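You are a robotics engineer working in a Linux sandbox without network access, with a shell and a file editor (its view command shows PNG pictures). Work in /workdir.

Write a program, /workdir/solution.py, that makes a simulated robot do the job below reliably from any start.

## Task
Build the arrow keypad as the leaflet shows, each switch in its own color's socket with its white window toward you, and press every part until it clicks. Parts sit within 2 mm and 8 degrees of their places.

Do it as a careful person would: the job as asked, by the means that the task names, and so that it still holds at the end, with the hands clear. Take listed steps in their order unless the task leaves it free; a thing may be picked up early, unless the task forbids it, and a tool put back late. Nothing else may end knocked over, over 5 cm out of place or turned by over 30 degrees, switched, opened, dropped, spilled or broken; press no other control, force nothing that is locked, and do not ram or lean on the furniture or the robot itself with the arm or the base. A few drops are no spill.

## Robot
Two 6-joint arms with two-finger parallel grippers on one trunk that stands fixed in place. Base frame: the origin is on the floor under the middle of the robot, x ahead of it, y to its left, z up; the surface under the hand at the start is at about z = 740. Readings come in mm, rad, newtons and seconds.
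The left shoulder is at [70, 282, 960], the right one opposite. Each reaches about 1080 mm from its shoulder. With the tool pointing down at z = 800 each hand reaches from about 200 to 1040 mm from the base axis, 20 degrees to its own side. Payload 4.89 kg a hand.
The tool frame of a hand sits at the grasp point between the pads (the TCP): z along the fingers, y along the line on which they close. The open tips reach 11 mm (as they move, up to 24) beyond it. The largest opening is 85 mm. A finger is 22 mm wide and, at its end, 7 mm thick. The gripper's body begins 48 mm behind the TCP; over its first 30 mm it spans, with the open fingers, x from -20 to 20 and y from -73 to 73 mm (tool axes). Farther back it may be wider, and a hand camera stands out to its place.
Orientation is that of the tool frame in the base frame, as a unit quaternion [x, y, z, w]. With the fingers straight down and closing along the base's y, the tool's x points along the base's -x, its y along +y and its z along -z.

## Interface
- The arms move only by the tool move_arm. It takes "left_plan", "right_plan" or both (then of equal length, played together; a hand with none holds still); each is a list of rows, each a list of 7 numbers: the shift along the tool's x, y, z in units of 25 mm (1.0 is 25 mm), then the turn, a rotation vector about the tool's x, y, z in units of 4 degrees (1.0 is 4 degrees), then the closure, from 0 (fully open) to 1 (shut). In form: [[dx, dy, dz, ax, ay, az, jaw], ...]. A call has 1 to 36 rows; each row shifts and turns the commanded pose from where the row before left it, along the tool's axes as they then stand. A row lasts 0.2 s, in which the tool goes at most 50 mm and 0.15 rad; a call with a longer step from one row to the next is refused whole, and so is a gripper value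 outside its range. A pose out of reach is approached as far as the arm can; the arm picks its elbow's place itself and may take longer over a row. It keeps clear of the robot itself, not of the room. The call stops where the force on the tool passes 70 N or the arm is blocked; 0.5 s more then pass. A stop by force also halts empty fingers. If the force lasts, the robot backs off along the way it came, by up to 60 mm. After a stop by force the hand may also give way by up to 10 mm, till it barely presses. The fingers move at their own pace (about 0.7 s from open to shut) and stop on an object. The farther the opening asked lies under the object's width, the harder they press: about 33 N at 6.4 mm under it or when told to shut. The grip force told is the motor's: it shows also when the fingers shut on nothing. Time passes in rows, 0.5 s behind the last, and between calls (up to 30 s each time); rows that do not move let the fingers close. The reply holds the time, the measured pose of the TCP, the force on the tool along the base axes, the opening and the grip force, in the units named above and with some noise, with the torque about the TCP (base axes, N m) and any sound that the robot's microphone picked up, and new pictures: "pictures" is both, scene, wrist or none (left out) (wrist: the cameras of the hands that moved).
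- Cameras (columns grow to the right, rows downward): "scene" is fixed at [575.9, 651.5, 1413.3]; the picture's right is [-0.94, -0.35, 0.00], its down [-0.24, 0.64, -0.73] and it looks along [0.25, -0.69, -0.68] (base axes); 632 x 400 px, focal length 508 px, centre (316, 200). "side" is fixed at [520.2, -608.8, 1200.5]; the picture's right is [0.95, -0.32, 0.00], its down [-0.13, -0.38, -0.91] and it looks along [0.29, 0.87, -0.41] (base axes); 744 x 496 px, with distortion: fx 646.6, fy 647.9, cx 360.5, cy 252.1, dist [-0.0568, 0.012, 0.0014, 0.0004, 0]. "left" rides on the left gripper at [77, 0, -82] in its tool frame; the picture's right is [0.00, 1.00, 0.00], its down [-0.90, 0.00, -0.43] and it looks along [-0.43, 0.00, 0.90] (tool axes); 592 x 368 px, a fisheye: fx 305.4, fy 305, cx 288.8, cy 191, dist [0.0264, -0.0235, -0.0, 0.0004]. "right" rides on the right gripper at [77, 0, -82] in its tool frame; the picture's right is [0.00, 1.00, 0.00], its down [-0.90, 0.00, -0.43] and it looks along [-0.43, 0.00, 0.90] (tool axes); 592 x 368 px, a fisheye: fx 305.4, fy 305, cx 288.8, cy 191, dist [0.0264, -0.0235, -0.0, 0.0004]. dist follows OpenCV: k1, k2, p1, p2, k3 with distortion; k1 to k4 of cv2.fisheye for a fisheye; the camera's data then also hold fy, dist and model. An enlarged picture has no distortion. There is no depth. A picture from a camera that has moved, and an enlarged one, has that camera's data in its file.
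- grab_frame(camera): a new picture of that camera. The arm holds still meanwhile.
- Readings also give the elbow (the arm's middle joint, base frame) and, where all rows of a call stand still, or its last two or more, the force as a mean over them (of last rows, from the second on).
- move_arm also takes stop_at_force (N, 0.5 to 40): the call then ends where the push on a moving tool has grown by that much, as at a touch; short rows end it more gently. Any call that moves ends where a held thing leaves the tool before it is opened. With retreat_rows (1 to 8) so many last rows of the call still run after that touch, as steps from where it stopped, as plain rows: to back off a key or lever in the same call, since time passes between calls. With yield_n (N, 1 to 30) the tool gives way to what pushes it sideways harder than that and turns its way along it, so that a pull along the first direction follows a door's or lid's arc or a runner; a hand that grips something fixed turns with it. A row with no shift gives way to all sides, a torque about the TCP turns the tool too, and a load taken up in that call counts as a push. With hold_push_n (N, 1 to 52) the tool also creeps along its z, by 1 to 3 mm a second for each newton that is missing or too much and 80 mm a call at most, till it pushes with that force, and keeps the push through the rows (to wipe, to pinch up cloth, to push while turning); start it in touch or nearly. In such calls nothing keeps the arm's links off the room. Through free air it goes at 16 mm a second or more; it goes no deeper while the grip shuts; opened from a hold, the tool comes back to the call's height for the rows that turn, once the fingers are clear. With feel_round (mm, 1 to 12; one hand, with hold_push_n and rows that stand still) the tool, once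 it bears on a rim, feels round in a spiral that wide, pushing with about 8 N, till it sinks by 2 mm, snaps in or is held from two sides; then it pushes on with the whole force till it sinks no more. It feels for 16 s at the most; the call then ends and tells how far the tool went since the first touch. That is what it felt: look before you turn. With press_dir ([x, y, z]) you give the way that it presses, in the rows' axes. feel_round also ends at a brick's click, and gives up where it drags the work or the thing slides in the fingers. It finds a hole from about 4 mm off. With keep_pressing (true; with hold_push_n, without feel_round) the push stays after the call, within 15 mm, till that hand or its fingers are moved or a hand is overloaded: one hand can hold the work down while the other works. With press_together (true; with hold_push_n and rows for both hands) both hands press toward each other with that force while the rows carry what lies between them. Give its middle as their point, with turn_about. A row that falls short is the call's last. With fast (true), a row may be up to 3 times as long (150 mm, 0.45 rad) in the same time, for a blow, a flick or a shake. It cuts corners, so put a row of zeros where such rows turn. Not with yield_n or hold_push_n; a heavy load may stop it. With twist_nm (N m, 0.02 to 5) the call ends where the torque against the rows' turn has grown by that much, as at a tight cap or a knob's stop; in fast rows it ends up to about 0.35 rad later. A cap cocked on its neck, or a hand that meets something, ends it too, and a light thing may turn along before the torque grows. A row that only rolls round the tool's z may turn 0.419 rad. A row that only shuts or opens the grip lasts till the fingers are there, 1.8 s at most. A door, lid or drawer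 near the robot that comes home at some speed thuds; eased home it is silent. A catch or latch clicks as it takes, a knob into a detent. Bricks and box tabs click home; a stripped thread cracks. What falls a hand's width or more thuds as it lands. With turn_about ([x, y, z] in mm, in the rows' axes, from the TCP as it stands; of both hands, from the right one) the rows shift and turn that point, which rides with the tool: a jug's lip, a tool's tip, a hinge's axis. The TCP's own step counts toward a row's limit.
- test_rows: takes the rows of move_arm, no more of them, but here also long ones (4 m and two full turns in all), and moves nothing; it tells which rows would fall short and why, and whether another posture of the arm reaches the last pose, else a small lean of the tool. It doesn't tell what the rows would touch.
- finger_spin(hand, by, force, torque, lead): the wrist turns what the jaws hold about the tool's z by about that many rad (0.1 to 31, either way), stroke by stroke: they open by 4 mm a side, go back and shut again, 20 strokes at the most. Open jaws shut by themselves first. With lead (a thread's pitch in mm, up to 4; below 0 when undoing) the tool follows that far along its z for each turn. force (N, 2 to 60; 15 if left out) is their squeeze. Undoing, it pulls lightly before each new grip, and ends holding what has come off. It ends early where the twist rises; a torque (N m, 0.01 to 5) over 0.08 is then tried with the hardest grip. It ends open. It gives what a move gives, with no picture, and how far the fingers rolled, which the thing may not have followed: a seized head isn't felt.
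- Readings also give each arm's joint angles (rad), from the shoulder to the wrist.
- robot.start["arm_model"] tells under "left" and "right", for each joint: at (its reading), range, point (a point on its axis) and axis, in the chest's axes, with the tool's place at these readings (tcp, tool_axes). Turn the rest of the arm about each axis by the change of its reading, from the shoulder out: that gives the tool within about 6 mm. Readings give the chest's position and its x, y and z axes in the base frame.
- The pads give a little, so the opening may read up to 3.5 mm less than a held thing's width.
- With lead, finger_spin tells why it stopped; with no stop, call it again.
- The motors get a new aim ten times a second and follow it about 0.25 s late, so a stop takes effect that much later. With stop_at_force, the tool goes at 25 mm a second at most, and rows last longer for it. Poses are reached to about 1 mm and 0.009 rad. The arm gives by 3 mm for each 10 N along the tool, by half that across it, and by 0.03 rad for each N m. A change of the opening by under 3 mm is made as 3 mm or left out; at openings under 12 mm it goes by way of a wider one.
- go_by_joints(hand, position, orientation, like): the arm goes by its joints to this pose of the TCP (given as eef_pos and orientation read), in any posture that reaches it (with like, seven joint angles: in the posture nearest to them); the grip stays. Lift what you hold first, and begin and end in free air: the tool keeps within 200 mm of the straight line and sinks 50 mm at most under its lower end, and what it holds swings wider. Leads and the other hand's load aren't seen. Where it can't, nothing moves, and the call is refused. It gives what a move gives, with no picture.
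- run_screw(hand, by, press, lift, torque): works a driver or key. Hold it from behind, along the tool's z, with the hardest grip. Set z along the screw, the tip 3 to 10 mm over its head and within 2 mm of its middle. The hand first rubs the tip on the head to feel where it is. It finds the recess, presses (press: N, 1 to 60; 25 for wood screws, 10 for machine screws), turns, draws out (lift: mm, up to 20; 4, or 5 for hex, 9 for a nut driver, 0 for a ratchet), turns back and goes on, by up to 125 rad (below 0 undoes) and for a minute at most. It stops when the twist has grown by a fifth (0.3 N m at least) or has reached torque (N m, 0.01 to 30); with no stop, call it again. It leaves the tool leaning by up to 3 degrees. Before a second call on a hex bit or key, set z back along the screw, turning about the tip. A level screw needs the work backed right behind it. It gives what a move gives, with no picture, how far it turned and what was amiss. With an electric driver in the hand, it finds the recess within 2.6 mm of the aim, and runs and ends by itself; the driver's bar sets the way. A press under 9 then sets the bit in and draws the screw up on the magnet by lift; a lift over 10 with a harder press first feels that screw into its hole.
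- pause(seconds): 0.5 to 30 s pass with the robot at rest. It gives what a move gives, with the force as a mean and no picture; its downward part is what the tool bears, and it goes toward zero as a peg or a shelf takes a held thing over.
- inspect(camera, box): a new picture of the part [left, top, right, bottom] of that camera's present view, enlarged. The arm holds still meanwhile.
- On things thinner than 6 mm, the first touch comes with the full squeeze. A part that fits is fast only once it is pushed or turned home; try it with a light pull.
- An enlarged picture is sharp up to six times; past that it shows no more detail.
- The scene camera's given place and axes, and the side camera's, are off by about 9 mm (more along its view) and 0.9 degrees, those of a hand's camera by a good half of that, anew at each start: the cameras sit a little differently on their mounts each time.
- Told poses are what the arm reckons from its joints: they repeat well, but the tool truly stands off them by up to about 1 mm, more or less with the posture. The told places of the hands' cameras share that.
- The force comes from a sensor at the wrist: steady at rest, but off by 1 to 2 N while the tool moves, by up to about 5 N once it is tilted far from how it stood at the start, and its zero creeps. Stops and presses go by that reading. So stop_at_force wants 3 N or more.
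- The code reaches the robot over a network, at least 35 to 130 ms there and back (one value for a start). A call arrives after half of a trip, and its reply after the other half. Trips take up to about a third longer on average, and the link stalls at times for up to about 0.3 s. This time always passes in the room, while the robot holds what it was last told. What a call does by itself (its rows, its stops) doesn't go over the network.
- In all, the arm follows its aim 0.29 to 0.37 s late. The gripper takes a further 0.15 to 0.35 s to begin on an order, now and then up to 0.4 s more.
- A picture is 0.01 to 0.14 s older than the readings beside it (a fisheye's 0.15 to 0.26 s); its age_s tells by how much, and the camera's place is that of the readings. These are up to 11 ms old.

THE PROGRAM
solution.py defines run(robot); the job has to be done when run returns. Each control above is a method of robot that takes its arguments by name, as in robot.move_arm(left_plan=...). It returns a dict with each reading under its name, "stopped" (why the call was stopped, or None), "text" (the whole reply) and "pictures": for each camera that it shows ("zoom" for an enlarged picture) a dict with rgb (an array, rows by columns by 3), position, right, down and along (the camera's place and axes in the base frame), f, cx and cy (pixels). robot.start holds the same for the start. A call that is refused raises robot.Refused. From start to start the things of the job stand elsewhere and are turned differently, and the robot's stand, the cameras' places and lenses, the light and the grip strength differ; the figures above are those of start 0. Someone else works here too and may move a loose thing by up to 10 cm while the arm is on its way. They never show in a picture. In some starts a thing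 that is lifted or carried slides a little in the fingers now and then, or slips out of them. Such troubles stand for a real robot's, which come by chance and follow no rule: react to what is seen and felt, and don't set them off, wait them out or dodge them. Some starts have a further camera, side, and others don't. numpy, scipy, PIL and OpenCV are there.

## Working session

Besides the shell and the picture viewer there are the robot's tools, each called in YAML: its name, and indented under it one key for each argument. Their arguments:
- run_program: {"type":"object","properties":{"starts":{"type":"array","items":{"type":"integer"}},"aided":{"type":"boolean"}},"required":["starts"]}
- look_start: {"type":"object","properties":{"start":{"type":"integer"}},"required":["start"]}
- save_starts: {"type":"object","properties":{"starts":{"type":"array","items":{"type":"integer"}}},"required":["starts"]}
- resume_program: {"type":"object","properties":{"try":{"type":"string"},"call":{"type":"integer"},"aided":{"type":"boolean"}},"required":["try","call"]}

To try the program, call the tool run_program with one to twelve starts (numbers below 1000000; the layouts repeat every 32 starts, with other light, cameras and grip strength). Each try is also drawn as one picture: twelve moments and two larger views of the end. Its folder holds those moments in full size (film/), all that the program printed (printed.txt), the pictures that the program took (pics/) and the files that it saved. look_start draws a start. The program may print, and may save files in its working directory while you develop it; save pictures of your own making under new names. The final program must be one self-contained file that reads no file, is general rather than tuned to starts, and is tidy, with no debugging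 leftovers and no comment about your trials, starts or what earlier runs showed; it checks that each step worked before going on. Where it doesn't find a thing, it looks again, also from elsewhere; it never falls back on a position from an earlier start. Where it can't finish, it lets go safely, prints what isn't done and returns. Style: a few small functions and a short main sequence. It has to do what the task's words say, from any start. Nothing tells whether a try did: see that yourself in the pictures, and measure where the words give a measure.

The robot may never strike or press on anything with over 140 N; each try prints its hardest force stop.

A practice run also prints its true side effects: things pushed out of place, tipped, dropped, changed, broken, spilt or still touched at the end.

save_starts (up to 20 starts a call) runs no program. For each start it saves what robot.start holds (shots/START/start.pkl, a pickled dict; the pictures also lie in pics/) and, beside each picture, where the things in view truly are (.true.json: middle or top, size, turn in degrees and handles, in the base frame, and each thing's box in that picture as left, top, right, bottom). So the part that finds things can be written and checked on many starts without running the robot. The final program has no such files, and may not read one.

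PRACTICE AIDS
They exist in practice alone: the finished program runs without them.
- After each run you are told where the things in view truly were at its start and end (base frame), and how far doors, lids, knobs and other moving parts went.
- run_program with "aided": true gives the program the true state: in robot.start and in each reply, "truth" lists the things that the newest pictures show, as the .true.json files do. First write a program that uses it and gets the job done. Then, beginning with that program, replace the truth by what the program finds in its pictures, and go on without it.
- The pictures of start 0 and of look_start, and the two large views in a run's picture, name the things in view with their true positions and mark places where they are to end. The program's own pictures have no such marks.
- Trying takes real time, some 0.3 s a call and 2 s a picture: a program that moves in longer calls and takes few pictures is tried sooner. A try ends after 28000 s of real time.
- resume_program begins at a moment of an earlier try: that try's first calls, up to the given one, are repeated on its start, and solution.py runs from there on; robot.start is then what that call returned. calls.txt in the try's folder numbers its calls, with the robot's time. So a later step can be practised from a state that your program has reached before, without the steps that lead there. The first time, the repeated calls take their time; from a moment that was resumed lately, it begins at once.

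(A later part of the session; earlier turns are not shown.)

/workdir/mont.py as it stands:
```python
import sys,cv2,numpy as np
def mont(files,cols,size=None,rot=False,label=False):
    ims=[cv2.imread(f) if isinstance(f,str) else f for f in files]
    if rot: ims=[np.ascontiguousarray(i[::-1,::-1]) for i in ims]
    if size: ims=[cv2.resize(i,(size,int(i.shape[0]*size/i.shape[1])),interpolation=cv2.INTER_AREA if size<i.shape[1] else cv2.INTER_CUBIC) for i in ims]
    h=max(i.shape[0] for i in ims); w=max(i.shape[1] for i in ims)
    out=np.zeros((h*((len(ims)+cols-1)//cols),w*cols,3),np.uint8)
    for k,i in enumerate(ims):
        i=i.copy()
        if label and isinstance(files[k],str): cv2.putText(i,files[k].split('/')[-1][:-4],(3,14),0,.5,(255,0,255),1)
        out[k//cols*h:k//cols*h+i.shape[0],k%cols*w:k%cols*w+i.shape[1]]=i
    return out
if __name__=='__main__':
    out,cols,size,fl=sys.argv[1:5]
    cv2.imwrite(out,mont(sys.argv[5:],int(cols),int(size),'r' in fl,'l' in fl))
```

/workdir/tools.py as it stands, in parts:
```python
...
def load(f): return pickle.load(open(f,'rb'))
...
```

View /workdir/v/a.png

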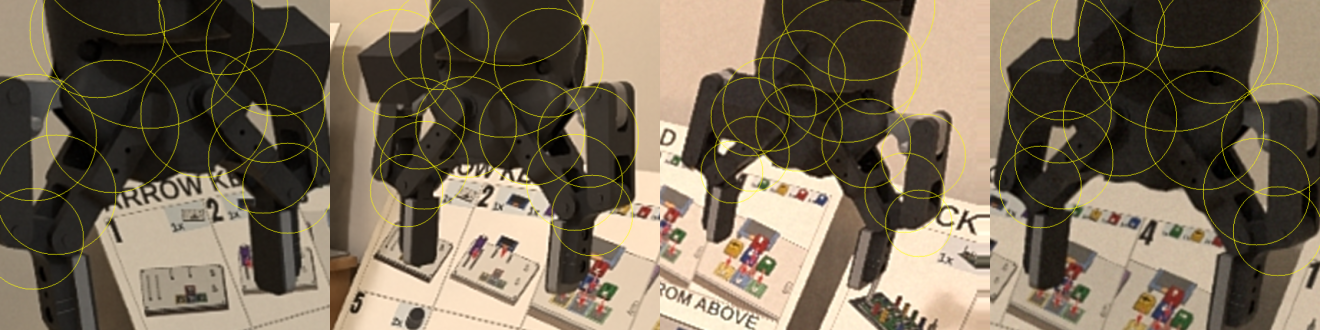

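run_program:
  starts: [11,13,14,15,16,18,19,21,23,25,26,27]

```text
start 11: the program ran to its end; ended at 1088 s after 468 calls; force stops 0; side effects: none; picture: runs/019_start11/film.png
truly, at the start (base frame, mm): keypad case middle [705.0, -220.0, 766.0], turned -90.0 degrees; purple controller module middle [641.0, -388.0, 757.0], turned 41.0 degrees; display module middle [819.0, -408.0, 751.0], turned 18.0 degrees; blue key switch middle [575.0, -81.0, 748.0], turned 82.0 degrees; red key switch middle [804.0, -118.0, 759.0], turned -31.0 degrees; yellow key switch middle [508.0, -230.0, 749.0], turned 33.0 degrees; green key switch middle [631.0, -61.0, 759.0], turned -22.0 degrees; blue keycap middle [781.0, -40.0, 756.0], turned 45.0 degrees; red keycap middle [818.0, -302.0, 756.0], turned -77.0 degrees; yellow keycap middle [772.0, 13.0, 746.0], turned -166.0 degrees; green keycap middle [634.0, 63.0, 746.0], turned -168.0 degrees; knurled knob middle [606.0, -219.0, 758.0], turned -42.0 degrees; knurled knob middle [516.0, -275.0, 748.0], turned 65.0 degrees; blue serial card middle [633.0, -492.0, 781.0], turned 180.0 degrees; red processor card middle [665.0, -492.0, 781.0], turned 180.0 degrees; white video card middle [697.0, -492.0, 781.0], turned 180.0 degrees
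truly, at the end (base frame, mm): keypad case middle [706.0, -220.0, 766.0], turned -90.0 degrees; purple controller module middle [707.0, -160.0, 779.0], turned -90.0 degrees; display module middle [738.0, -218.0, 779.0], turned -90.0 degrees; blue key switch middle [676.0, -232.0, 771.0], turned -90.0 degrees; red key switch middle [698.0, -232.0, 771.0], turned -90.0 degrees; yellow key switch middle [676.0, -210.0, 771.0], turned -90.0 degrees; green key switch middle [676.0, -254.0, 771.0], turned -90.0 degrees; blue keycap middle [676.0, -232.0, 783.0], turned -91.0 degrees; red keycap middle [698.0, -232.0, 783.0], turned -90.0 degrees; yellow keycap middle [676.0, -210.0, 783.0], turned -90.0 degrees; green keycap middle [676.0, -254.0, 783.0], turned -90.0 degrees; knurled knob middle [734.0, -284.0, 781.0], turned -43.0 degrees; knurled knob middle [694.0, -284.0, 781.0], turned 66.0 degrees; blue serial card middle [633.0, -492.0, 781.0], turned 180.0 degrees; red processor card middle [665.0, -492.0, 781.0], turned 180.0 degrees; white video card middle [697.0, -492.0, 781.0], turned 180.0 degrees
The keypad is built.

start 13: the program ran to its end; ended at 1067 s after 439 calls; force stops 0; side effects: none; picture: runs/019_start13/film.png
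truly, at the start (base frame, mm): keypad case middle [797.0, -17.0, 766.0], turned 123.0 degrees; purple controller module middle [765.0, -218.0, 757.0], turned -179.0 degrees; display module middle [865.0, -148.0, 751.0], turned 174.0 degrees; blue key switch middle [695.0, 182.0, 749.0], turned 105.0 degrees; red key switch middle [574.0, 113.0, 749.0], turned 146.0 degrees; yellow key switch middle [801.0, -254.0, 759.0], turned -14.0 degrees; green key switch middle [806.0, 182.0, 749.0], turned 146.0 degrees; blue keycap middle [619.0, -115.0, 748.0], turned -109.0 degrees; red keycap middle [590.0, -128.0, 746.0], turned 74.0 degrees; yellow keycap middle [613.0, 253.0, 746.0], turned 100.0 degrees; green keycap middle [748.0, 109.0, 756.0], turned 107.0 degrees; knurled knob middle [648.0, -217.0, 758.0], turned 124.0 degrees; knurled knob middle [580.0, -189.0, 748.0], turned 33.0 degrees; blue usb lead middle [690.0, 290.0, 743.0]; green audio lead middle [690.0, 420.0, 743.0]; blue usb plug middle [792.0, 258.0, 745.0], turned -90.0 degrees
truly, at the end (base frame, mm): keypad case middle [467.0, -13.0, 756.0], turned -90.0 degrees; purple controller module middle [468.0, 47.0, 769.0], turned -90.0 degrees; display module middle [498.0, -11.0, 769.0], turned -90.0 degrees; blue key switch middle [437.0, -25.0, 761.0], turned -90.0 degrees; red key switch middle [459.0, -25.0, 761.0], turned -90.0 degrees; yellow key switch middle [437.0, -3.0, 761.0], turned -90.0 degrees; green key switch middle [436.0, -47.0, 761.0], turned -90.0 degrees; blue keycap middle [437.0, -25.0, 773.0], turned -91.0 degrees; red keycap middle [459.0, -25.0, 773.0], turned -89.0 degrees; yellow keycap middle [613.0, 253.0, 746.0], turned 100.0 degrees; green keycap middle [436.0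, -47.0, 773.0], turned -90.0 degrees; knurled knob middle [454.0, -77.0, 771.0], turned 155.0 degrees; knurled knob middle [494.0, -77.0, 771.0], turned 64.0 degrees
The yellow keycap is not mounted: the fingers can't get at it.
Not done: yellow keycap

start 14: the program ran to its end; ended at 1292 s after 506 calls; force stops 0; side effects: none; picture: runs/019_start14/film.png
truly, at the start (base frame, mm): keypad case middle [684.0, -76.0, 764.0], turned -43.0 degrees; purple controller module middle [802.0, 109.0, 757.0], turned 49.0 degrees; display module middle [900.0, -186.0, 756.0], turned 63.0 degrees; blue key switch middle [895.0, 69.0, 759.0], turned 175.0 degrees; red key switch middle [803.0, 204.0, 749.0], turned 35.0 degrees; yellow key switch middle [867.0, 132.0, 759.0], turned -79.0 degrees; green key switch middle [709.0, 216.0, 749.0], turned -77.0 degrees; blue keycap middle [752.0, -243.0, 756.0], turned 161.0 degrees; red keycap middle [908.0, 119.0, 756.0], turned 15.0 degrees; yellow keycap middle [872.0, -131.0, 756.0], turned -156.0 degrees; green keycap middle [814.0, 15.0, 756.0], turned -128.0 degrees; knurled knob middle [890.0, -273.0, 758.0], turned 30.0 degrees; knurled knob middle [837.0, -262.0, 758.0], turned 23.0 degrees; blue serial card middle [733.0, -342.0, 781.0], turned 180.0 degrees; red processor card middle [765.0, -342.0, 781.0], turned 180.0 degrees; white video card middle [797.0, -342.0, 781.0], turned 180.0 degrees
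truly, at the end (base frame, mm): keypad case middle [581.0, -79.0, 756.0], turned -91.0 degrees; purple controller module middle [583.0, -19.0, 769.0], turned -91.0 degrees; display module middle [612.0, -78.0, 769.0], turned -91.0 degrees; blue key switch middle [551.0, -91.0, 761.0], turned -91.0 degrees; red key switch middle [573.0, -91.0, 761.0], turned -91.0 degrees; yellow key switch middle [551.0, -69.0, 761.0], turned -90.0 degrees; green key switch middle [551.0, -113.0, 761.0], turned -91.0 degrees; blue keycap middle [551.0, -91.0, 773.0], turned -91.0 degrees; red keycap middle [573.0, -91.0, 773.0], turned -91.0 degrees; yellow keycap middle [551.0, -69.0, 773.0], turned -91.0 degrees; green keycap middle [551.0, -113.0, 773.0], turned -91.0 degrees; knurled knob middle [608.0, -143.0, 771.0], turned -19.0 degrees; knurled knob middle [568.0, -143.0, 771.0], turned -75.0 degrees
The keypad is built.

start 15: the program ran to its end; ended at 1300 s after 538 calls; force stops 0; side effects: none; picture: runs/019_start15/film.png
truly, at the start (base frame, mm): keypad case middle [805.0, 30.0, 766.0], turned -90.0 degrees; purple controller module middle [909.0, 39.0, 757.0], turned 163.0 degrees; display module middle [565.0, -34.0, 746.0], turned -100.0 degrees; blue key switch middle [540.0, 151.0, 749.0], turned -128.0 degrees; red key switch middle [917.0, 161.0, 759.0], turned 85.0 degrees; yellow key switch middle [941.0, -88.0, 749.0], turned 77.0 degrees; green key switch middle [722.0, 119.0, 759.0], turned 65.0 degrees; blue keycap middle [660.0, -5.0, 746.0], turned 105.0 degrees; red keycap middle [886.0, -45.0, 756.0], turned 31.0 degrees; yellow keycap middle [951.0, 117.0, 746.0], turned -70.0 degrees; green keycap middle [886.0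, 277.0, 746.0], turned 116.0 degrees; knurled knob middle [700.0, -39.0, 758.0], turned -164.0 degrees; knurled knob middle [614.0, 129.0, 748.0], turned -38.0 degrees; blue usb lead middle [740.0, 390.0, 743.0]; blue serial card middle [733.0, -242.0, 781.0], turned 180.0 degrees; red processor card middle [765.0, -242.0, 781.0], turned 180.0 degrees
truly, at the end (base frame, mm): keypad case middle [806.0, 29.0, 766.0], turned -90.0 degrees; purple controller module middle [807.0, 89.0, 779.0], turned -90.0 degrees; display module middle [837.0, 31.0, 779.0], turned -90.0 degrees; blue key switch middle [776.0, 17.0, 771.0], turned -90.0 degrees; red key switch middle [798.0, 17.0, 771.0], turned -91.0 degrees; yellow key switch middle [776.0, 39.0, 771.0], turned -90.0 degrees; green key switch middle [776.0, -5.0, 771.0], turned -90.0 degrees; blue keycap middle [776.0, 17.0, 783.0], turned -90.0 degrees; red keycap middle [798.0, 17.0, 783.0], turned -90.0 degrees; yellow keycap middle [776.0, 39.0, 783.0], turned -90.0 degrees; green keycap middle [776.0, -5.0, 783.0], turned -90.0 degrees; knurled knob middle [834.0, -35.0, 781.0], turned -128.0 degrees; knurled knob middle [794.0, -35.0, 781.0], turned 46.0 degrees
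The keypad is built.

start 16: the program ran to its end; ended at 1343 s after 554 calls; force stops 0; side effects: none; picture: runs/019_start16/film.png
truly, at the start (base frame, mm): keypad case middle [805.0, -70.0, 766.0], turned -90.0 degrees; purple controller module middle [911.0, -249.0, 757.0], turned -146.0 degrees; display module middle [669.0, 35.0, 749.0], turned -107.0 degrees; blue key switch middle [796.0, 97.0, 759.0], turned -47.0 degrees; red key switch middle [710.0, -111.0, 759.0], turned 172.0 degrees; yellow key switch middle [654.0, 144.0, 749.0], turned 3.0 degrees; green key switch middle [882.0, -33.0, 759.0], turned -128.0 degrees; blue keycap middle [805.0, 164.0, 746.0], turned 69.0 degrees; red keycap middle [748.0, -216.0, 756.0], turned -89.0 degrees; yellow keycap middle [792.0, 208.0, 746.0], turned 1.0 degrees; green keycap middle [874.0, 179.0, 746.0], turned 71.0 degrees; knurled knob middle [908.0, -83.0, 758.0], turned -163.0 degrees; knurled knob middle [576.0, -124.0, 748.0], turned 128.0 degrees; blue usb lead middle [740.0, 290.0, 743.0]; green audio lead middle [740.0, 420.0, 743.0]; blue usb plug middle [842.0, 322.0, 745.0], turned -90.0 degrees
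truly, at the end (base frame, mm): keypad case middle [806.0, -70.0, 766.0], turned -90.0 degrees; purple controller module middle [806.0, -10.0, 779.0], turned -90.0 degrees; display module middle [837.0, -68.0, 779.0], turned -90.0 degrees; blue key switch middle [776.0, -82.0, 771.0], turned -91.0 degrees; red key switch middle [798.0, -82.0, 771.0], turned -90.0 degrees; yellow key switch middle [776.0, -60.0, 771.0], turned -90.0 degrees; green key switch middle [776.0, -104.0, 771.0], turned -90.0 degrees; blue keycap middle [776.0, -82.0, 783.0], turned -91.0 degrees; red keycap middle [798.0, -82.0, 783.0], turned -89.0 degrees; yellow keycap middle [776.0, -60.0, 783.0], turned -90.0 degrees; green keycap middle [776.0, -104.0, 783.0], turned -93.0 degrees; knurled knob middle [833.0, -134.0, 781.0], turned -163.0 degrees; knurled knob middle [793.0, -134.0, 781.0], turned 98.0 degrees
The keypad is built.

start 18: the program ran to its end; ended at 942 s after 406 calls; force stops 0; side effects: none; picture: runs/019_start18/film.png
truly, at the start (base frame, mm): keypad case middle [755.0, -20.0, 766.0], turned -90.0 degrees; purple controller module middle [864.0, -142.0, 757.0], turned 88.0 degrees; display module middle [661.0, -80.0, 756.0], turned -45.0 degrees; blue key switch middle [709.0, -185.0, 759.0], turned 39.0 degrees; red key switch middle [592.0, -168.0, 749.0], turned -28.0 degrees; yellow key switch middle [845.0, 35.0, 759.0], turned 72.0 degrees; green key switch middle [774.0, 251.0, 749.0], turned -158.0 degrees; blue keycap middle [811.0, 264.0, 746.0], turned -160.0 degrees; red keycap middle [714.0, 244.0, 746.0], turned -74.0 degrees; yellow keycap middle [655.0, 164.0, 756.0], turned -25.0 degrees; green keycap middle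 [585.0, 61.0, 746.0], turned 150.0 degrees; knurled knob middle [626.0, -4.0, 750.0], turned 89.0 degrees; knurled knob middle [860.0, -16.0, 758.0], turned 32.0 degrees; blue serial card middle [683.0, -292.0, 781.0], turned 180.0 degrees; red processor card middle [715.0, -292.0, 781.0], turned 180.0 degrees; blue usb lead middle [690.0, 340.0, 743.0]
truly, at the end (base frame, mm): keypad case middle [756.0, -20.0, 766.0], turned -91.0 degrees; purple controller module middle [757.0, 40.0, 779.0], turned -91.0 degrees; display module middle [787.0, -18.0, 779.0], turned -91.0 degrees; blue key switch middle [726.0, -32.0, 771.0], turned -90.0 degrees; red key switch middle [748.0, -32.0, 771.0], turned -91.0 degrees; yellow key switch middle [726.0, -10.0, 771.0], turned -91.0 degrees; green key switch middle [726.0, -54.0, 771.0], turned -90.0 degrees; blue keycap middle [726.0, -32.0, 783.0], turned -90.0 degrees; red keycap middle [748.0, -32.0, 783.0], turned -91.0 degrees; yellow keycap middle [726.0, -10.0, 783.0], turned -90.0 degrees; green keycap middle [726.0, -54.0, 783.0], turned -90.0 degrees; knurled knob middle [743.0, -84.0, 781.0], turned -15.0 degrees; knurled knob middle [783.0, -84.0, 781.0], turned 4.0 degrees
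The keypad is built.

start 19: the program ran to its end; ended at 963 s after 398 calls; force stops 0; side effects: none; picture: runs/019_start19/film.png
truly, at the start (base frame, mm): keypad case middle [649.0, -87.0, 765.0], turned -17.0 degrees; purple controller module middle [853.0, -182.0, 757.0], turned -5.0 degrees; display module middle [832.0, 13.0, 756.0], turned -78.0 degrees; blue key switch middle [653.0, 121.0, 759.0], turned -58.0 degrees; red key switch middle [782.0, 29.0, 759.0], turned -10.0 degrees; yellow key switch middle [778.0, 118.0, 759.0], turned -180.0 degrees; green key switch middle [758.0, 206.0, 749.0], turned 105.0 degrees; blue keycap middle [777.0, -11.0, 756.0], turned -162.0 degrees; red keycap middle [795.0, -131.0, 756.0], turned -102.0 degrees; yellow keycap middle [591.0, 71.0, 746.0], turned 57.0 degrees; green keycap middle [596.0, 156.0, 746.0], turned -41.0 degrees; knurled knob middle [845.0, 86.0, 758.0], turned 62.0 degrees; knurled knob middle [812.0, -83.0, 758.0], turned -6.0 degrees; blue serial card middle [683.0, -342.0, 781.0], turned 180.0 degrees; red processor card middle [715.0, -342.0, 781.0], turned 180.0 degrees; white video card middle [747.0, -342.0, 781.0], turned 180.0 degrees
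truly, at the end (base frame, mm): keypad case middle [533.0, -90.0, 756.0], turned -90.0 degrees; purple controller module middle [534.0, -30.0, 769.0], turned -90.0 degrees; display module middle [564.0, -88.0, 769.0], turned -90.0 degrees; blue key switch middle [503.0, -102.0, 761.0], turned -89.0 degrees; red key switch middle [525.0, -102.0, 761.0], turned -90.0 degrees; yellow key switch middle [503.0, -80.0, 761.0], turned -90.0 degrees; green key switch middle [503.0, -124.0, 761.0], turned -90.0 degrees; blue keycap middle [503.0, -102.0, 773.0], turned -90.0 degrees; red keycap middle [525.0, -102.0, 773.0], turned -89.0 degrees; yellow keycap middle [503.0, -80.0, 773.0], turned -90.0 degrees; green keycap middle [503.0, -124.0, 773.0], turned -90.0 degrees; knurled knob middle [561.0, -154.0, 771.0], turned 63.0 degrees; knurled knob middle [521.0, -154.0, 771.0], turned 24.0 degrees
The keypad is built.

start 21: the program ran to its end; ended at 1271 s after 519 calls; force stops 0; side effects: none; picture: runs/019_start21/film.png
truly, at the start (base frame, mm): keypad case middle [664.0, 6.0, 765.0], turned 164.0 degrees; purple controller module middle [772.0, -190.0, 757.0], turned 22.0 degrees; display module middle [797.0, -50.0, 756.0], turned 64.0 degrees; blue key switch middle [607.0, 218.0, 749.0], turned -8.0 degrees; red key switch middle [762.0, 133.0, 759.0], turned -81.0 degrees; yellow key switch middle [862.0, 33.0, 759.0], turned 61.0 degrees; green key switch middle [752.0, 179.0, 759.0], turned -169.0 degrees; blue keycap middle [804.0, 241.0, 746.0], turned 88.0 degrees; red keycap middle [716.0, -155.0, 756.0], turned 38.0 degrees; yellow keycap middle [868.0, -108.0, 756.0], turned -170.0 degrees; green keycap middle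 [610.0, 274.0, 746.0], turned 144.0 degrees; knurled knob middle [888.0, -225.0, 750.0], turned -84.0 degrees; knurled knob middle [663.0, -184.0, 758.0], turned -49.0 degrees; blue serial card middle [683.0, -292.0, 781.0], turned 180.0 degrees; blue usb lead middle [690.0, 340.0, 743.0]; red processor card middle [715.0, -292.0, 781.0], turned 180.0 degrees
truly, at the end (base frame, mm): keypad case middle [534.0, 7.0, 756.0], turned -90.0 degrees; purple controller module middle [535.0, 67.0, 769.0], turned -90.0 degrees; display module middle [565.0, 9.0, 769.0], turned -90.0 degrees; blue key switch middle [504.0, -5.0, 761.0], turned -90.0 degrees; red key switch middle [526.0, -5.0, 761.0], turned -90.0 degrees; yellow key switch middle [504.0, 17.0, 761.0], turned -90.0 degrees; green key switch middle [504.0, -27.0, 761.0], turned -90.0 degrees; blue keycap middle [504.0, -5.0, 773.0], turned -90.0 degrees; red keycap middle [526.0, -5.0, 773.0], turned -90.0 degrees; yellow keycap middle [504.0, 17.0, 773.0], turned -90.0 degrees; green keycap middle [504.0, -27.0, 773.0], turned -90.0 degrees; knurled knob middle [562.0, -57.0, 771.0], turned 135.0 degrees; knurled knob middle [522.0, -57.0, 771.0], turned -49.0 degrees
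The keypad is built.

start 23: the program ran to its end; ended at 1079 s after 439 calls; force stops 0; side effects: none; picture: runs/019_start23/film.png
truly, at the start (base frame, mm): keypad case middle [791.0, 10.0, 766.0], turned 177.0 degrees; purple controller module middle [795.0, -149.0, 757.0], turned 110.0 degrees; display module middle [722.0, -149.0, 756.0], turned 66.0 degrees; blue key switch middle [682.0, -19.0, 759.0], turned 177.0 degrees; red key switch middle [849.0, 187.0, 759.0], turned 53.0 degrees; yellow key switch middle [664.0, -128.0, 759.0], turned -75.0 degrees; green key switch middle [594.0, 122.0, 749.0], turned -16.0 degrees; blue keycap middle [869.0, -82.0, 756.0], turned 88.0 degrees; red keycap middle [821.0, 261.0, 746.0], turned 2.0 degrees; yellow keycap middle [775.0, -70.0, 756.0], turned -1.0 degrees; green keycap middle [740.0, 204.0, 753.0], turned -138.0 degrees; knurled knob middle [851.0, -158.0, 758.0], turned -135.0 degrees; knurled knob middle [658.0, -54.0, 758.0], turned -19.0 degrees; blue serial card middle [683.0, -292.0, 781.0], turned 180.0 degrees; red processor card middle [715.0, -292.0, 781.0], turned 180.0 degrees; white video card middle [747.0, -292.0, 781.0], turned 180.0 degrees
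truly, at the end (base frame, mm): keypad case middle [533.0, -24.0, 756.0], turned -90.0 degrees; purple controller module middle [534.0, 36.0, 769.0], turned -90.0 degrees; display module middle [564.0, -22.0, 769.0], turned -90.0 degrees; blue key switch middle [503.0, -36.0, 761.0], turned -90.0 degrees; red key switch middle [525.0, -36.0, 761.0], turned -91.0 degrees; yellow key switch middle [503.0, -14.0, 761.0], turned -90.0 degrees; green key switch middle [503.0, -58.0, 761.0], turned -90.0 degrees; blue keycap middle [503.0, -36.0, 773.0], turned -90.0 degrees; red keycap middle [525.0, -36.0, 773.0], turned -90.0 degrees; yellow keycap middle [503.0, -14.0, 773.0], turned -90.0 degrees; green keycap middle [740.0, 204.0, 753.0], turned -137.0 degrees; knurled knob middle [521.0, -88.0, 771.0], turned -135.0 degrees; knurled knob middle [561.0, -88.0, 771.0], turned -48.0 degrees
The green keycap is not mounted: the fingers can't get at it.
Not done: green keycap

start 25: the program ran to its end; ended at 1094 s after 453 calls; force stops 0; side effects: none; picture: runs/019_start25/film.png
truly, at the start (base frame, mm): keypad case middle [805.0, 30.0, 766.0], turned -90.0 degrees; purple controller module middle [870.0, 158.0, 757.0], turned 32.0 degrees; display module middle [627.0, 61.0, 746.0], turned -28.0 degrees; blue key switch middle [681.0, 291.0, 749.0], turned -142.0 degrees; red key switch middle [896.0, 244.0, 759.0], turned 116.0 degrees; yellow key switch middle [619.0, 191.0, 749.0], turned 42.0 degrees; green key switch middle [728.0, 33.0, 759.0], turned -13.0 degrees; blue keycap middle [921.0, -77.0, 756.0], turned -23.0 degrees; red keycap middle [703.0, 239.0, 756.0], turned -124.0 degrees; yellow keycap middle [886.0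, 86.0, 756.0], turned -49.0 degrees; green keycap middle [654.0, -91.0, 746.0], turned -174.0 degrees; knurled knob middle [898.0, -128.0, 758.0], turned 114.0 degrees; knurled knob middle [687.0, 14.0, 758.0], turned -152.0 degrees; blue serial card middle [733.0, -242.0, 781.0], turned 180.0 degrees; blue usb lead middle [740.0, 390.0, 743.0]; red processor card middle [765.0, -242.0, 781.0], turned 180.0 degrees
truly, at the end (base frame, mm): keypad case middle [806.0, 29.0, 766.0], turned -90.0 degrees; purple controller module middle [807.0, 89.0, 779.0], turned -90.0 degrees; display module middle [837.0, 31.0, 779.0], turned -90.0 degrees; blue key switch middle [776.0, 18.0, 771.0], turned -91.0 degrees; red key switch middle [798.0, 18.0, 771.0], turned -90.0 degrees; yellow key switch middle [776.0, 40.0, 771.0], turned -90.0 degrees; green key switch middle [776.0, -4.0, 771.0], turned -90.0 degrees; blue keycap middle [776.0, 18.0, 783.0], turned -91.0 degrees; red keycap middle [798.0, 18.0, 783.0], turned -90.0 degrees; yellow keycap middle [776.0, 40.0, 783.0], turned -90.0 degrees; green keycap middle [776.0, -4.0, 783.0], turned -90.0 degrees; knurled knob middle [834.0, -35.0, 781.0], turned 113.0 degrees; knurled knob middle [794.0, -34.0, 781.0], turned 179.0 degrees
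The keypad is built.

start 26: the program ran to its end; ended at 1573 s after 652 calls; force stops 0; side effects: none; picture: runs/019_start26/film.png
truly, at the start (base frame, mm): keypad case middle [808.0, -96.0, 766.0], turned 89.0 degrees; purple controller module middle [807.0, -211.0, 757.0], turned -90.0 degrees; display module middle [915.0, -41.0, 751.0], turned -164.0 degrees; blue key switch middle [891.0, 4.0, 759.0], turned -48.0 degrees; red key switch middle [718.0, -186.0, 759.0], turned -173.0 degrees; yellow key switch middle [912.0, -137.0, 759.0], turned -124.0 degrees; green key switch middle [802.0, 181.0, 749.0], turned -38.0 degrees; blue keycap middle [657.0, 137.0, 746.0], turned -169.0 degrees; red keycap middle [911.0, 82.0, 756.0], turned -32.0 degrees; yellow keycap middle [876.0, 200.0, 746.0], turned -50.0 degrees; green keycap middle [690.0, 8.0, 756.0], turned -99.0 degrees; knurled knob middle [696.0, -77.0, 758.0], turned 151.0 degrees; knurled knob middle [709.0, -267.0, 758.0], turned 151.0 degrees; blue serial card middle [733.0, -342.0, 781.0], turned 180.0 degrees; red processor card middle [765.0, -342.0, 781.0], turned 180.0 degrees; white video card middle [797.0, -342.0, 781.0], turned 180.0 degrees
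truly, at the end (base frame, mm): keypad case middle [581.0, -126.0, 756.0], turned -90.0 degrees; purple controller module middle [582.0, -66.0, 769.0], turned -90.0 degrees; display module middle [612.0, -125.0, 769.0], turned -91.0 degrees; blue key switch middle [551.0, -138.0, 761.0], turned -90.0 degrees; red key switch middle [573.0, -138.0, 761.0], turned -90.0 degrees; yellow key switch middle [551.0, -116.0, 761.0], turned -90.0 degrees; green key switch middle [550.0, -160.0, 761.0], turned -90.0 degrees; blue keycap middle [551.0, -138.0, 773.0], turned -90.0 degrees; red keycap middle [573.0, -138.0, 773.0], turned -90.0 degrees; yellow keycap middle [551.0, -116.0, 773.0], turned -91.0 degrees; green keycap middle [550.0, -160.0, 773.0], turned -90.0 degrees; knurled knob middle [608.0, -191.0, 771.0], turned -178.0 degrees; knurled knob middle [568.0, -190.0, 771.0], turned -150.0 degrees
The keypad is built.

start 27: the program ran to its end; ended at 1377 s after 547 calls; force stops 0; side effects: none; picture: runs/019_start27/film.png
truly, at the start (base frame, mm): keypad case middle [735.0, -72.0, 766.0], turned -172.0 degrees; purple controller module middle [736.0, -197.0, 757.0], turned -90.0 degrees; display module middle [799.0, -206.0, 756.0], turned -165.0 degrees; blue key switch middle [691.0, -249.0, 759.0], turned 90.0 degrees; red key switch middle [606.0, -213.0, 759.0], turned 11.0 degrees; yellow key switch middle [624.0, 167.0, 748.0], turned 95.0 degrees; green key switch middle [724.0, 130.0, 759.0], turned 57.0 degrees; blue keycap middle [595.0, -115.0, 756.0], turned 126.0 degrees; red keycap middle [776.0, 208.0, 746.0], turned 112.0 degrees; yellow keycap middle [839.0, -161.0, 746.0], turned 5.0 degrees; green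 keycap middle [527.0, -120.0, 746.0], turned -21.0 degrees; knurled knob middle [623.0, -264.0, 758.0], turned -93.0 degrees; knurled knob middle [676.0, -201.0, 758.0], turned 50.0 degrees; card cage middle [690.0, -520.0, 798.0], turned -90.0 degrees; red processor card middle [665.0, -342.0, 781.0], turned 180.0 degrees; blue serial card middle [633.0, -342.0, 781.0], turned 180.0 degrees
truly, at the end (base frame, mm): keypad case middle [455.0, 54.0, 756.0], turned -91.0 degrees; purple controller module middle [456.0, 114.0, 769.0], turned -91.0 degrees; display module middle [486.0, 56.0, 769.0], turned -91.0 degrees; blue key switch middle [424.0, 42.0, 761.0], turned -90.0 degrees; red key switch middle [446.0, 42.0, 761.0], turned -90.0 degrees; yellow key switch middle [425.0, 64.0, 761.0], turned -90.0 degrees; green key switch middle [424.0, 20.0, 761.0], turned -91.0 degrees; blue keycap middle [424.0, 42.0, 773.0], turned -90.0 degrees; red keycap middle [446.0, 42.0, 773.0], turned -91.0 degrees; yellow keycap middle [425.0, 64.0, 773.0], turned -89.0 degrees; green keycap middle [424.0, 20.0, 773.0], turned -90.0 degrees; knurled knob middle [482.0, -10.0, 771.0], turned 177.0 degrees; knurled knob middle [442.0, -10.0, 771.0], turned 49.0 degrees; card cage middle [690.0, -520.0, 798.0], turned -90.0 degrees; green audio lead middle [640.0, 420.0, 743.0]; blue serial card middle [633.0, -342.0, 781.0], turned 180.0 degrees
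The keypad is built.
```

```bash
cd /workdir; rm -rf runs/019*/pics; sed -i 's/ and "END" not in s//; s/elif s.startswith((.END.,/elif s.startswith((/' sm.py; python3 sm.py runs/019_start{11,13,14,15,16,18,19,21,23,25,26,27} | grep -vE "^  \w+@[0-9]+ (fp )?pick\(\w+,[0-9]+\) (set[0-9]+ (slid )?loc pick\(\w+,[0-9]+\) )?(slid )?i[-0-9.]+\*? (P[-0-9.]+\*? |press\* )?H-?0\.[0-9]+$" | sed 's/ : the force on the to//; s/: the held thing le[a-z ]*/ left/g; s/\(sight_c[0-9.]*:k[0-9]* \)\{3,\}/sight_cX /g'
```

```text
## 019_start11
  pre mc mc fp
  d@282 fp pick(dR,9) set0 loc pick(dR,0) i6.1 P5.4 P5.2 P-0.3* H-0.13
  yk@758 fp pick(ykR,49) set179 loc fp pick(ykR,36) set105 loc fp pick(ykL,21) set24 loc pick(ykR,0) i1.9 press* H-0.20
## 019_start13
  pre mc mc fp pick(cL,0) set0 mc
  bs@444 pick(bsR,0) i1.5 press* looks_s0.39:k039 loc rec0.64:k040 mc H0.32
  yk@882 fp nogrip SHOVE
## 019_start14
  pre mc mc fp pick(cL,5) set0 mc
  d@319 pick(dR,0) <travel 23  left> travelX LOST insX loc fp pick(dR,15) i6.2 P5.0 P4.7 P-0.6* H-0.10
  c@415 pick(cR,0) i5.8 P2.3 P2.2 P1.9 press loc mc H4.47 press loc mc H5.41 press* H0.55
  ys@611 pick(ysL,0) <travel 13  left> travelX LOST insX loc fp fp pick(ysL,19) set75 slid loc fp pick(ysR,33) set0 loc pick(ysR,0) slid i1.7 press* H0.29
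  bk@1115 pick(bkR,0) <travel 13  left> travelX LOST insX loc fp pick(bkR,0) i0.6 press* H-0.03
## 019_start15
  pre mc mc rec0.03:k017 rec0.29:k019 rec0.03:k020 fp['back knob']
  d@293 pick(dL,0) <travel 4  left> travelX LOST insX loc fp pick(dR,0) i5.5 P-1.0* H-0.18
  c@386 fp pick(cR,18) set0 loc pick(cL,0) i6.2 P3.6 P3.5 P3.3 press loc mc H4.46 press press loc mc H6.41 press* H-0.32
  yk@939 fp pick(ykL,36) set105 loc fp pick(ykR,33) set12 loc pick(ykR,0) sight_l0.18:k086 slid i1.5 press* H-0.46
## 019_start16
  pre mc mc rec0.15:k014 rec0.72:k017 fp
  c@344 pick(cR,0) i5.9 P-0.7* looks_s0.47:k030 H0.36
  bs@384 pick(bsR,0) slid insX set0 slid loc pick(bsR,0) i1.3 press* H-0.16
  ys@510 pick(ysR,0) pick0.00:k046 X loc rec0.03:k047 fp fp pick(ysL,7) set75 slid loc fp pick(ysL,13) set75 slid loc fp pick(ysR,7) set75 loc fp pick(ysL,34) set0 loc pick(ysR,0) i1.6 press* H-0.06
## 019_start18
  pre mc mc rec0.70:k015 fp
  c@319 pick(cR,0) i6.3 P5.7 P5.4 P4.6 press loc mc H5.01 press press loc mc H6.81 press* looks_s0.40:k033 H-0.51
## 019_start19
  pre mc mc fp pick(cL,2) set0 mc
  ys@434 pick(ysR,0) insX set0 loc pick(ysL,0) insX set0 loc pick(ysR,0) i1.5 press* H0.38
## 019_start21
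  pre mc mc rec0.03:k014 rec0.45:k017 rec0.41:k018 fp['blue keycap'] pick(cL,1) set0 mc
  bk@605 loc fp pick(bkL,0) i2.2 P0.0* H0.10
  bk@908 fp pick(bkR,2) set92 loc fp pick(bkR,30) set0 loc fp pick(bkL,60) set90 loc fp pick(bkR,54) set0 loc pick(bkR,0) i1.1 press* H-0.02
## 019_start23
  pre mc mc rec0.73:k012 rec0.47:k015 rec0.40:k016 fp pick(cL,0) set0 mc
  d@369 pick(dL,0) i5.7 P4.7 P-0.5* H-0.28
  c@404 pick(cR,0) i5.7 P-0.1* looks_s0.26:k033 loc rec0.58:k034 rec0.70:k035 mc H0.01
  rk@749 fp pick(rkL,0) set0 <travel 9  left> travelX setX LOST loc fp pick(rkL,0) i2.5 P0.3* H-0.23
  gk@923 fp nogrip SHOVE
  bk@952 pick(bkR,0) i0.7 press press* H0.04
## 019_start25
  pre mc mc rec0.03:k011 fp
  d@270 pick(dL,0) i5.9 P4.9 P-0.6* H-0.10
  yk@700 fp pick(ykL,0) set0 loc pick(ykL,0) i2.4 P2.0 press* H-0.06
  gk@820 fp pick(gkR,36) set105 loc fp pick(gkL,33) set12 loc pick(gkR,0) i1.7 press* H0.02
## 019_start26
  pre mc mc rec0.71:k009 fp pick(cL,0) set0 mc
  bs@434 fp pick(bsR,6) set0 <travel 29  left> travelX setX LOST loc fp fp pick(bsR,13) set75 loc fp pick(bsL,27) set0 <travel 32  left> travelX setX LOST loc fp fp pick(bsR,7) set75 slid loc fp pick(bsL,7) set75 slid loc fp pick(bsL,13) set75 loc fp pick(bsR,34) set0 loc pick(bsR,0) slid insX set0 slid loc pick(bsR,0) i1.8 press* H0.14
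  gk@1348 pick(gkL,0) slid slid i2.7 P0.6* H-0.12
## 019_start27
  pre mc mc fp pick(cL,0) set0 mc
  ys@470 fp pick(ysL,24) <pick 6> X loc fp pick(ysL,8) set75 slid loc fp pick(ysR,33) pick0.00:k049 X loc rec0.03:k050 fp fp pick(ysR,25) set75 loc fp pick(ysL,33) set0 loc pick(ysL,0) i1.4 press* H0.02
```

```bash
cd /workdir; grep -h "recognise -> yellow keycap" runs/019_start13/log.txt | cut -c1-110;  grep -h "recognise -> green keycap" runs/019_start23/log.txt | cut -c1-110; python3 - <<'EOF'
import cv2,glob,re
from mont import mont
def f(run,k): return glob.glob('runs/019_start%d/k%03d_*.jpg'%(run,k))[0]
a=sorted(glob.glob('runs/019_start13/k*rec_yellow_keycap.jpg'))[-1]; b=sorted(glob.glob('runs/019_start23/k*rec_green_keycap.jpg'))[-1]
ims=[]
for x in (a,b,f(13,39),f(13,40),f(23,33),f(23,34)):
    im=cv2.imread(x); ims+=[im[:,i:i+480] for i in range(0,im.shape[1],480)][:2]
cv2.imwrite('v/a.png',mont(ims,4,330))
EOF
```

```text
 210  recognise -> yellow keycap 0.93 at [614. 253. 746.] tilt 0 yaw 101 of 2 k012
 182  recognise -> green keycap 0.92 at [741. 205. 753.] tilt 47 yaw -127 of 1 k010
```

View /workdir/v/a.png

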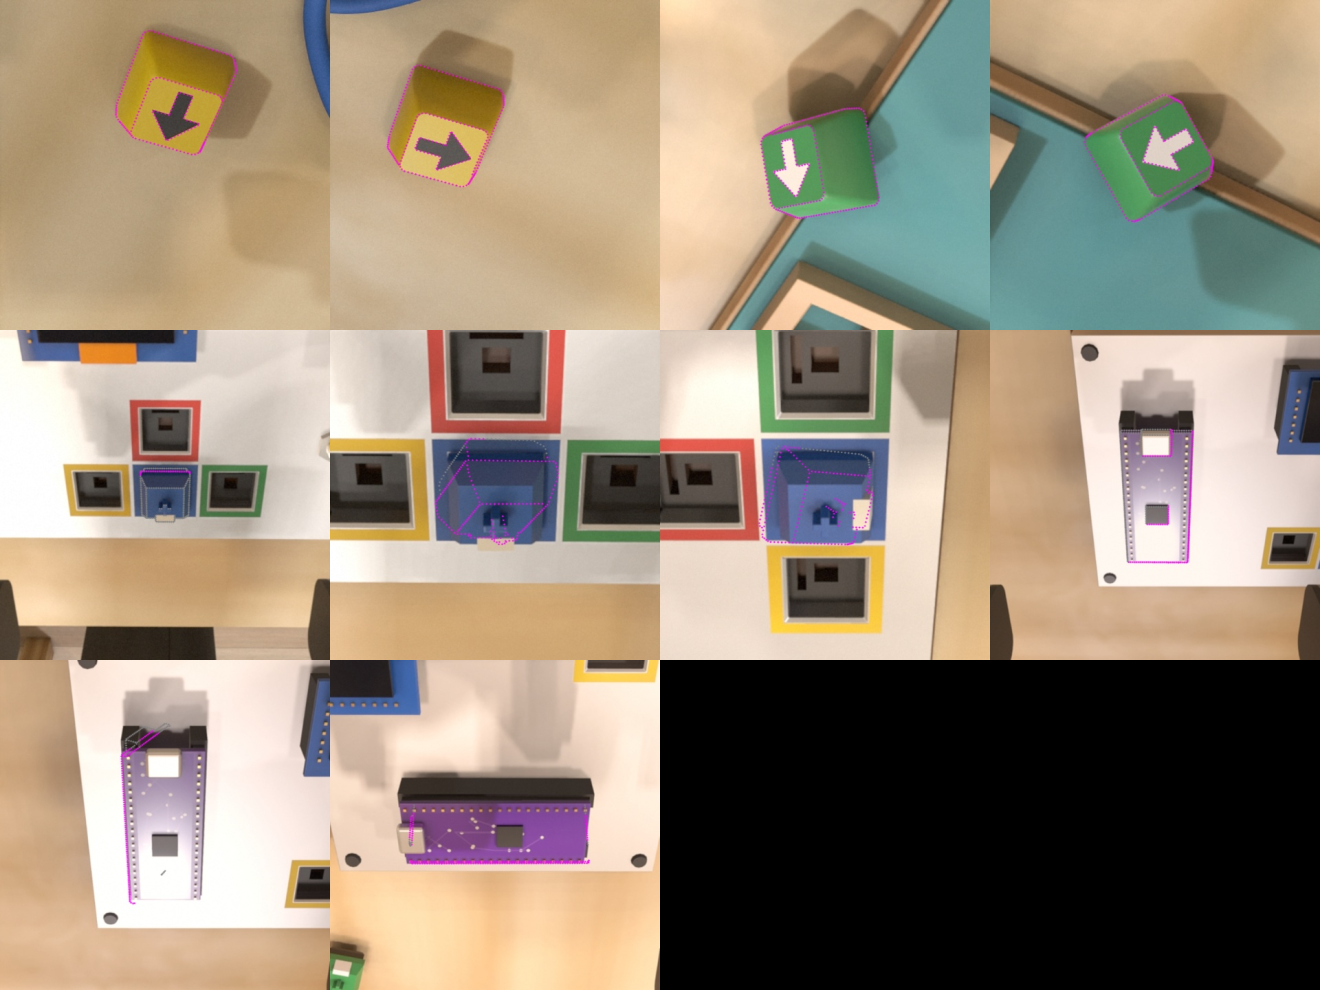

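```bash
cd /workdir; for s in 14 15 18; do awk '/==== controller/{p=1} /==== blue switch/{p=0} p' runs/019_start$s/log.txt | grep -E "push_in|press |recog" | cut -c1-140 | sed 's/play -> //' | tail -9; echo; done; grep -B3 "insert -> FAILED" runs/019_start19/log.txt | cut -c1-120 | head -4
python3 - <<'EOF'
import json,numpy as np
P=[]
for n in range(32):
    T={}
    for cam in ('scene','side','left','right'):
        try: J=json.load(open('shots/%d/pics/000_%s.true.json'%(n,cam)))
        except: continue
        for t in (J if isinstance(J,list) else J['things']): T[t['name']+str(t['centre'])]=t
    c=[t['centre'] for t in T.values() if t['name']=='blue serial card']; u=[t['centre'] for t in T.values() if t['name']=='blue usb lead']
    mat=np.array([c[0][0]+72,c[0][1]+272]) if c else np.array([u[0][0]+65,u[0][1]-360]) if u else None
    if mat is None: print('nomat',n); continue
    for t in T.values():
        if any(w in t['name'] for w in ('key s','keyc','knob','module')):
            x,y=np.array(t['centre'][:2])-mat
            if y>265 or y<-205 or x>125 or x<-235: P.append('%d:%s(%d,%d)'%(n,''.join(w[0] for w in t['name'].split()),x,y))
print(' '.join(P))
EOF
```

```text
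 436  push_in r [True, 20] w20.8 F[0 0 3] rel [-0.1 0.6 5.8|0.3 -0.0 0.0]  
 442  push_in r [23] w20.8 F[-7 -4 22] rel [-0.3 0.6 2.3|0.6 -0.3 -0.1]  
 445  push_in r [23] w20.8 F[-7 -4 22] rel [-0.3 0.6 2.2|0.6 -0.3 -0.1]  
 449  push_in r [23] w20.8 F[-7 -3 23] rel [-0.3 0.6 1.9|0.6 -0.3 -0.2]  
 458  press r [26] w0.0 F[-8 -4 24] tip [-60.7   1.2  14.6]  
 469   recognise -> controller 0.85 at [582. -19. 773.] tilt 5 yaw -90 of 1 k032
 486  press r [36] w0.0 F[-9 -6 37] tip [-59.9  15.4  15.2]  
 498   recognise -> controller 0.89 at [583. -19. 773.] tilt 8 yaw -90 of 1 k034
 514  press r [36] w0.0 F[-7 -4 31] tip [-60.1 -14.   10.4]  heard: snap

 480  push_in l [23] w20.7 F[-8  3 23] rel [0.3 0.4 3.6|0.6 -0.0 -0.3]  
 485  push_in l [23] w20.7 F[-7  3 23] rel [0.3 0.5 3.5|0.7 -0.0 -0.3]  
 491  push_in l [23] w20.7 F[-7  3 23] rel [0.4 0.5 3.3|0.7 -0.0 -0.3]  
 503  press l [26] w0.0 F[-9  3 26] tip [-59.7   0.7  15.8]  
 516   recognise -> controller 0.88 at [807.  90. 782.] tilt 5 yaw -91 of 1 k037
 527  press l [6] w0.0 F[0 0 1] tip [-59.9  16.2  21. ] STOP: 4 : the force on the to 
 532  press l [36] w0.0 F[-8  1 35] tip [-59.2  15.7  15.6]  
 543   recognise -> controller 0.89 at [807.  89. 783.] tilt 9 yaw -90 of 1 k039
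 558  press l [36] w0.0 F[-8  2 35] tip [-59.  -12.7  10.9]  heard: snap

 354  push_in r [23] w20.8 F[-6 -4 22] rel [-0.1 0.8 5.7|0.6 0.1 0.1]  
 360  push_in r [23] w20.8 F[-7 -4 23] rel [-0.1 0.9 5.4|0.6 0.1 0.1]  
 366  push_in r [23] w20.8 F[-7 -4 22] rel [-0.1 0.9 4.6|0.5 0.1 0.1]  
 378  press r [26] w0.0 F[-10  -4  25] tip [-59.7   0.2  16.3]  
 387   recognise -> controller 0.90 at [757.  40. 783.] tilt 4 yaw -90 of 1 k028
 398  press r [6] w0.0 F[0 0 2] tip [-60.2  14.8  21.4] STOP: 4 : the force on the to 
 404  press r [36] w0.0 F[-10  -6  36] tip [-60.4  15.1  16.1]  
 415   recognise -> controller 0.89 at [757.  40. 783.] tilt 9 yaw -90 of 1 k030
 433  press r [36] w0.0 F[-6 -4 35] tip [-60.2 -12.5  11.3]  heard: snap

 434  pick yellow switch right w16 slack 18 lean 0 roll 28
 438   refine -> pick found 0.93 d[-0.3 -0.1 -0.1|-0.0 -0.1 -0.0] k041
 444  pick -> w15.7
 444  insert -> FAILED
nomat 9
0:gks(141,-30) 0:gk(-1,275) 0:kk(139,-122) 1:rk(131,106) 1:yk(-39,295) 2:gk(135,186) 3:bk(-179,275) 4:yks(18,270) 4:gks(142,-34) 5:kk(131,-187) 6:gk(9,269) 7:bks(131,103) 8:rks(-23,268) 10:rks(-85,268) 10:rk(150,7) 10:yk(-35,272) 11:gk(-71,283) 12:bk(141,130) 12:rk(126,-67) 13:yk(-142,323) 14:rks(-2,274) 14:gks(-96,286) 15:dm(-240,-64) 15:bks(-265,121) 15:yks(136,-118) 15:yk(146,87) 16:yk(-13,278) 17:yks(-242,-78) 18:gks(19,271) 18:bk(56,284) 19:gks(3,276) 20:gk(-80,275) 20:kk(-237,-141) 21:gk(-145,294) 21:kk(133,-205) 23:rk(66,281) 24:yks(-28,-209) 26:yk(71,270) 27:rk(71,278) 27:yk(134,-91) 28:bks(131,-131) 28:rks(-40,302) 29:bks(39,284) 30:gk(137,132) 31:bk(-247,116) 31:rk(-54,275) 31:gk(22,266)
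```

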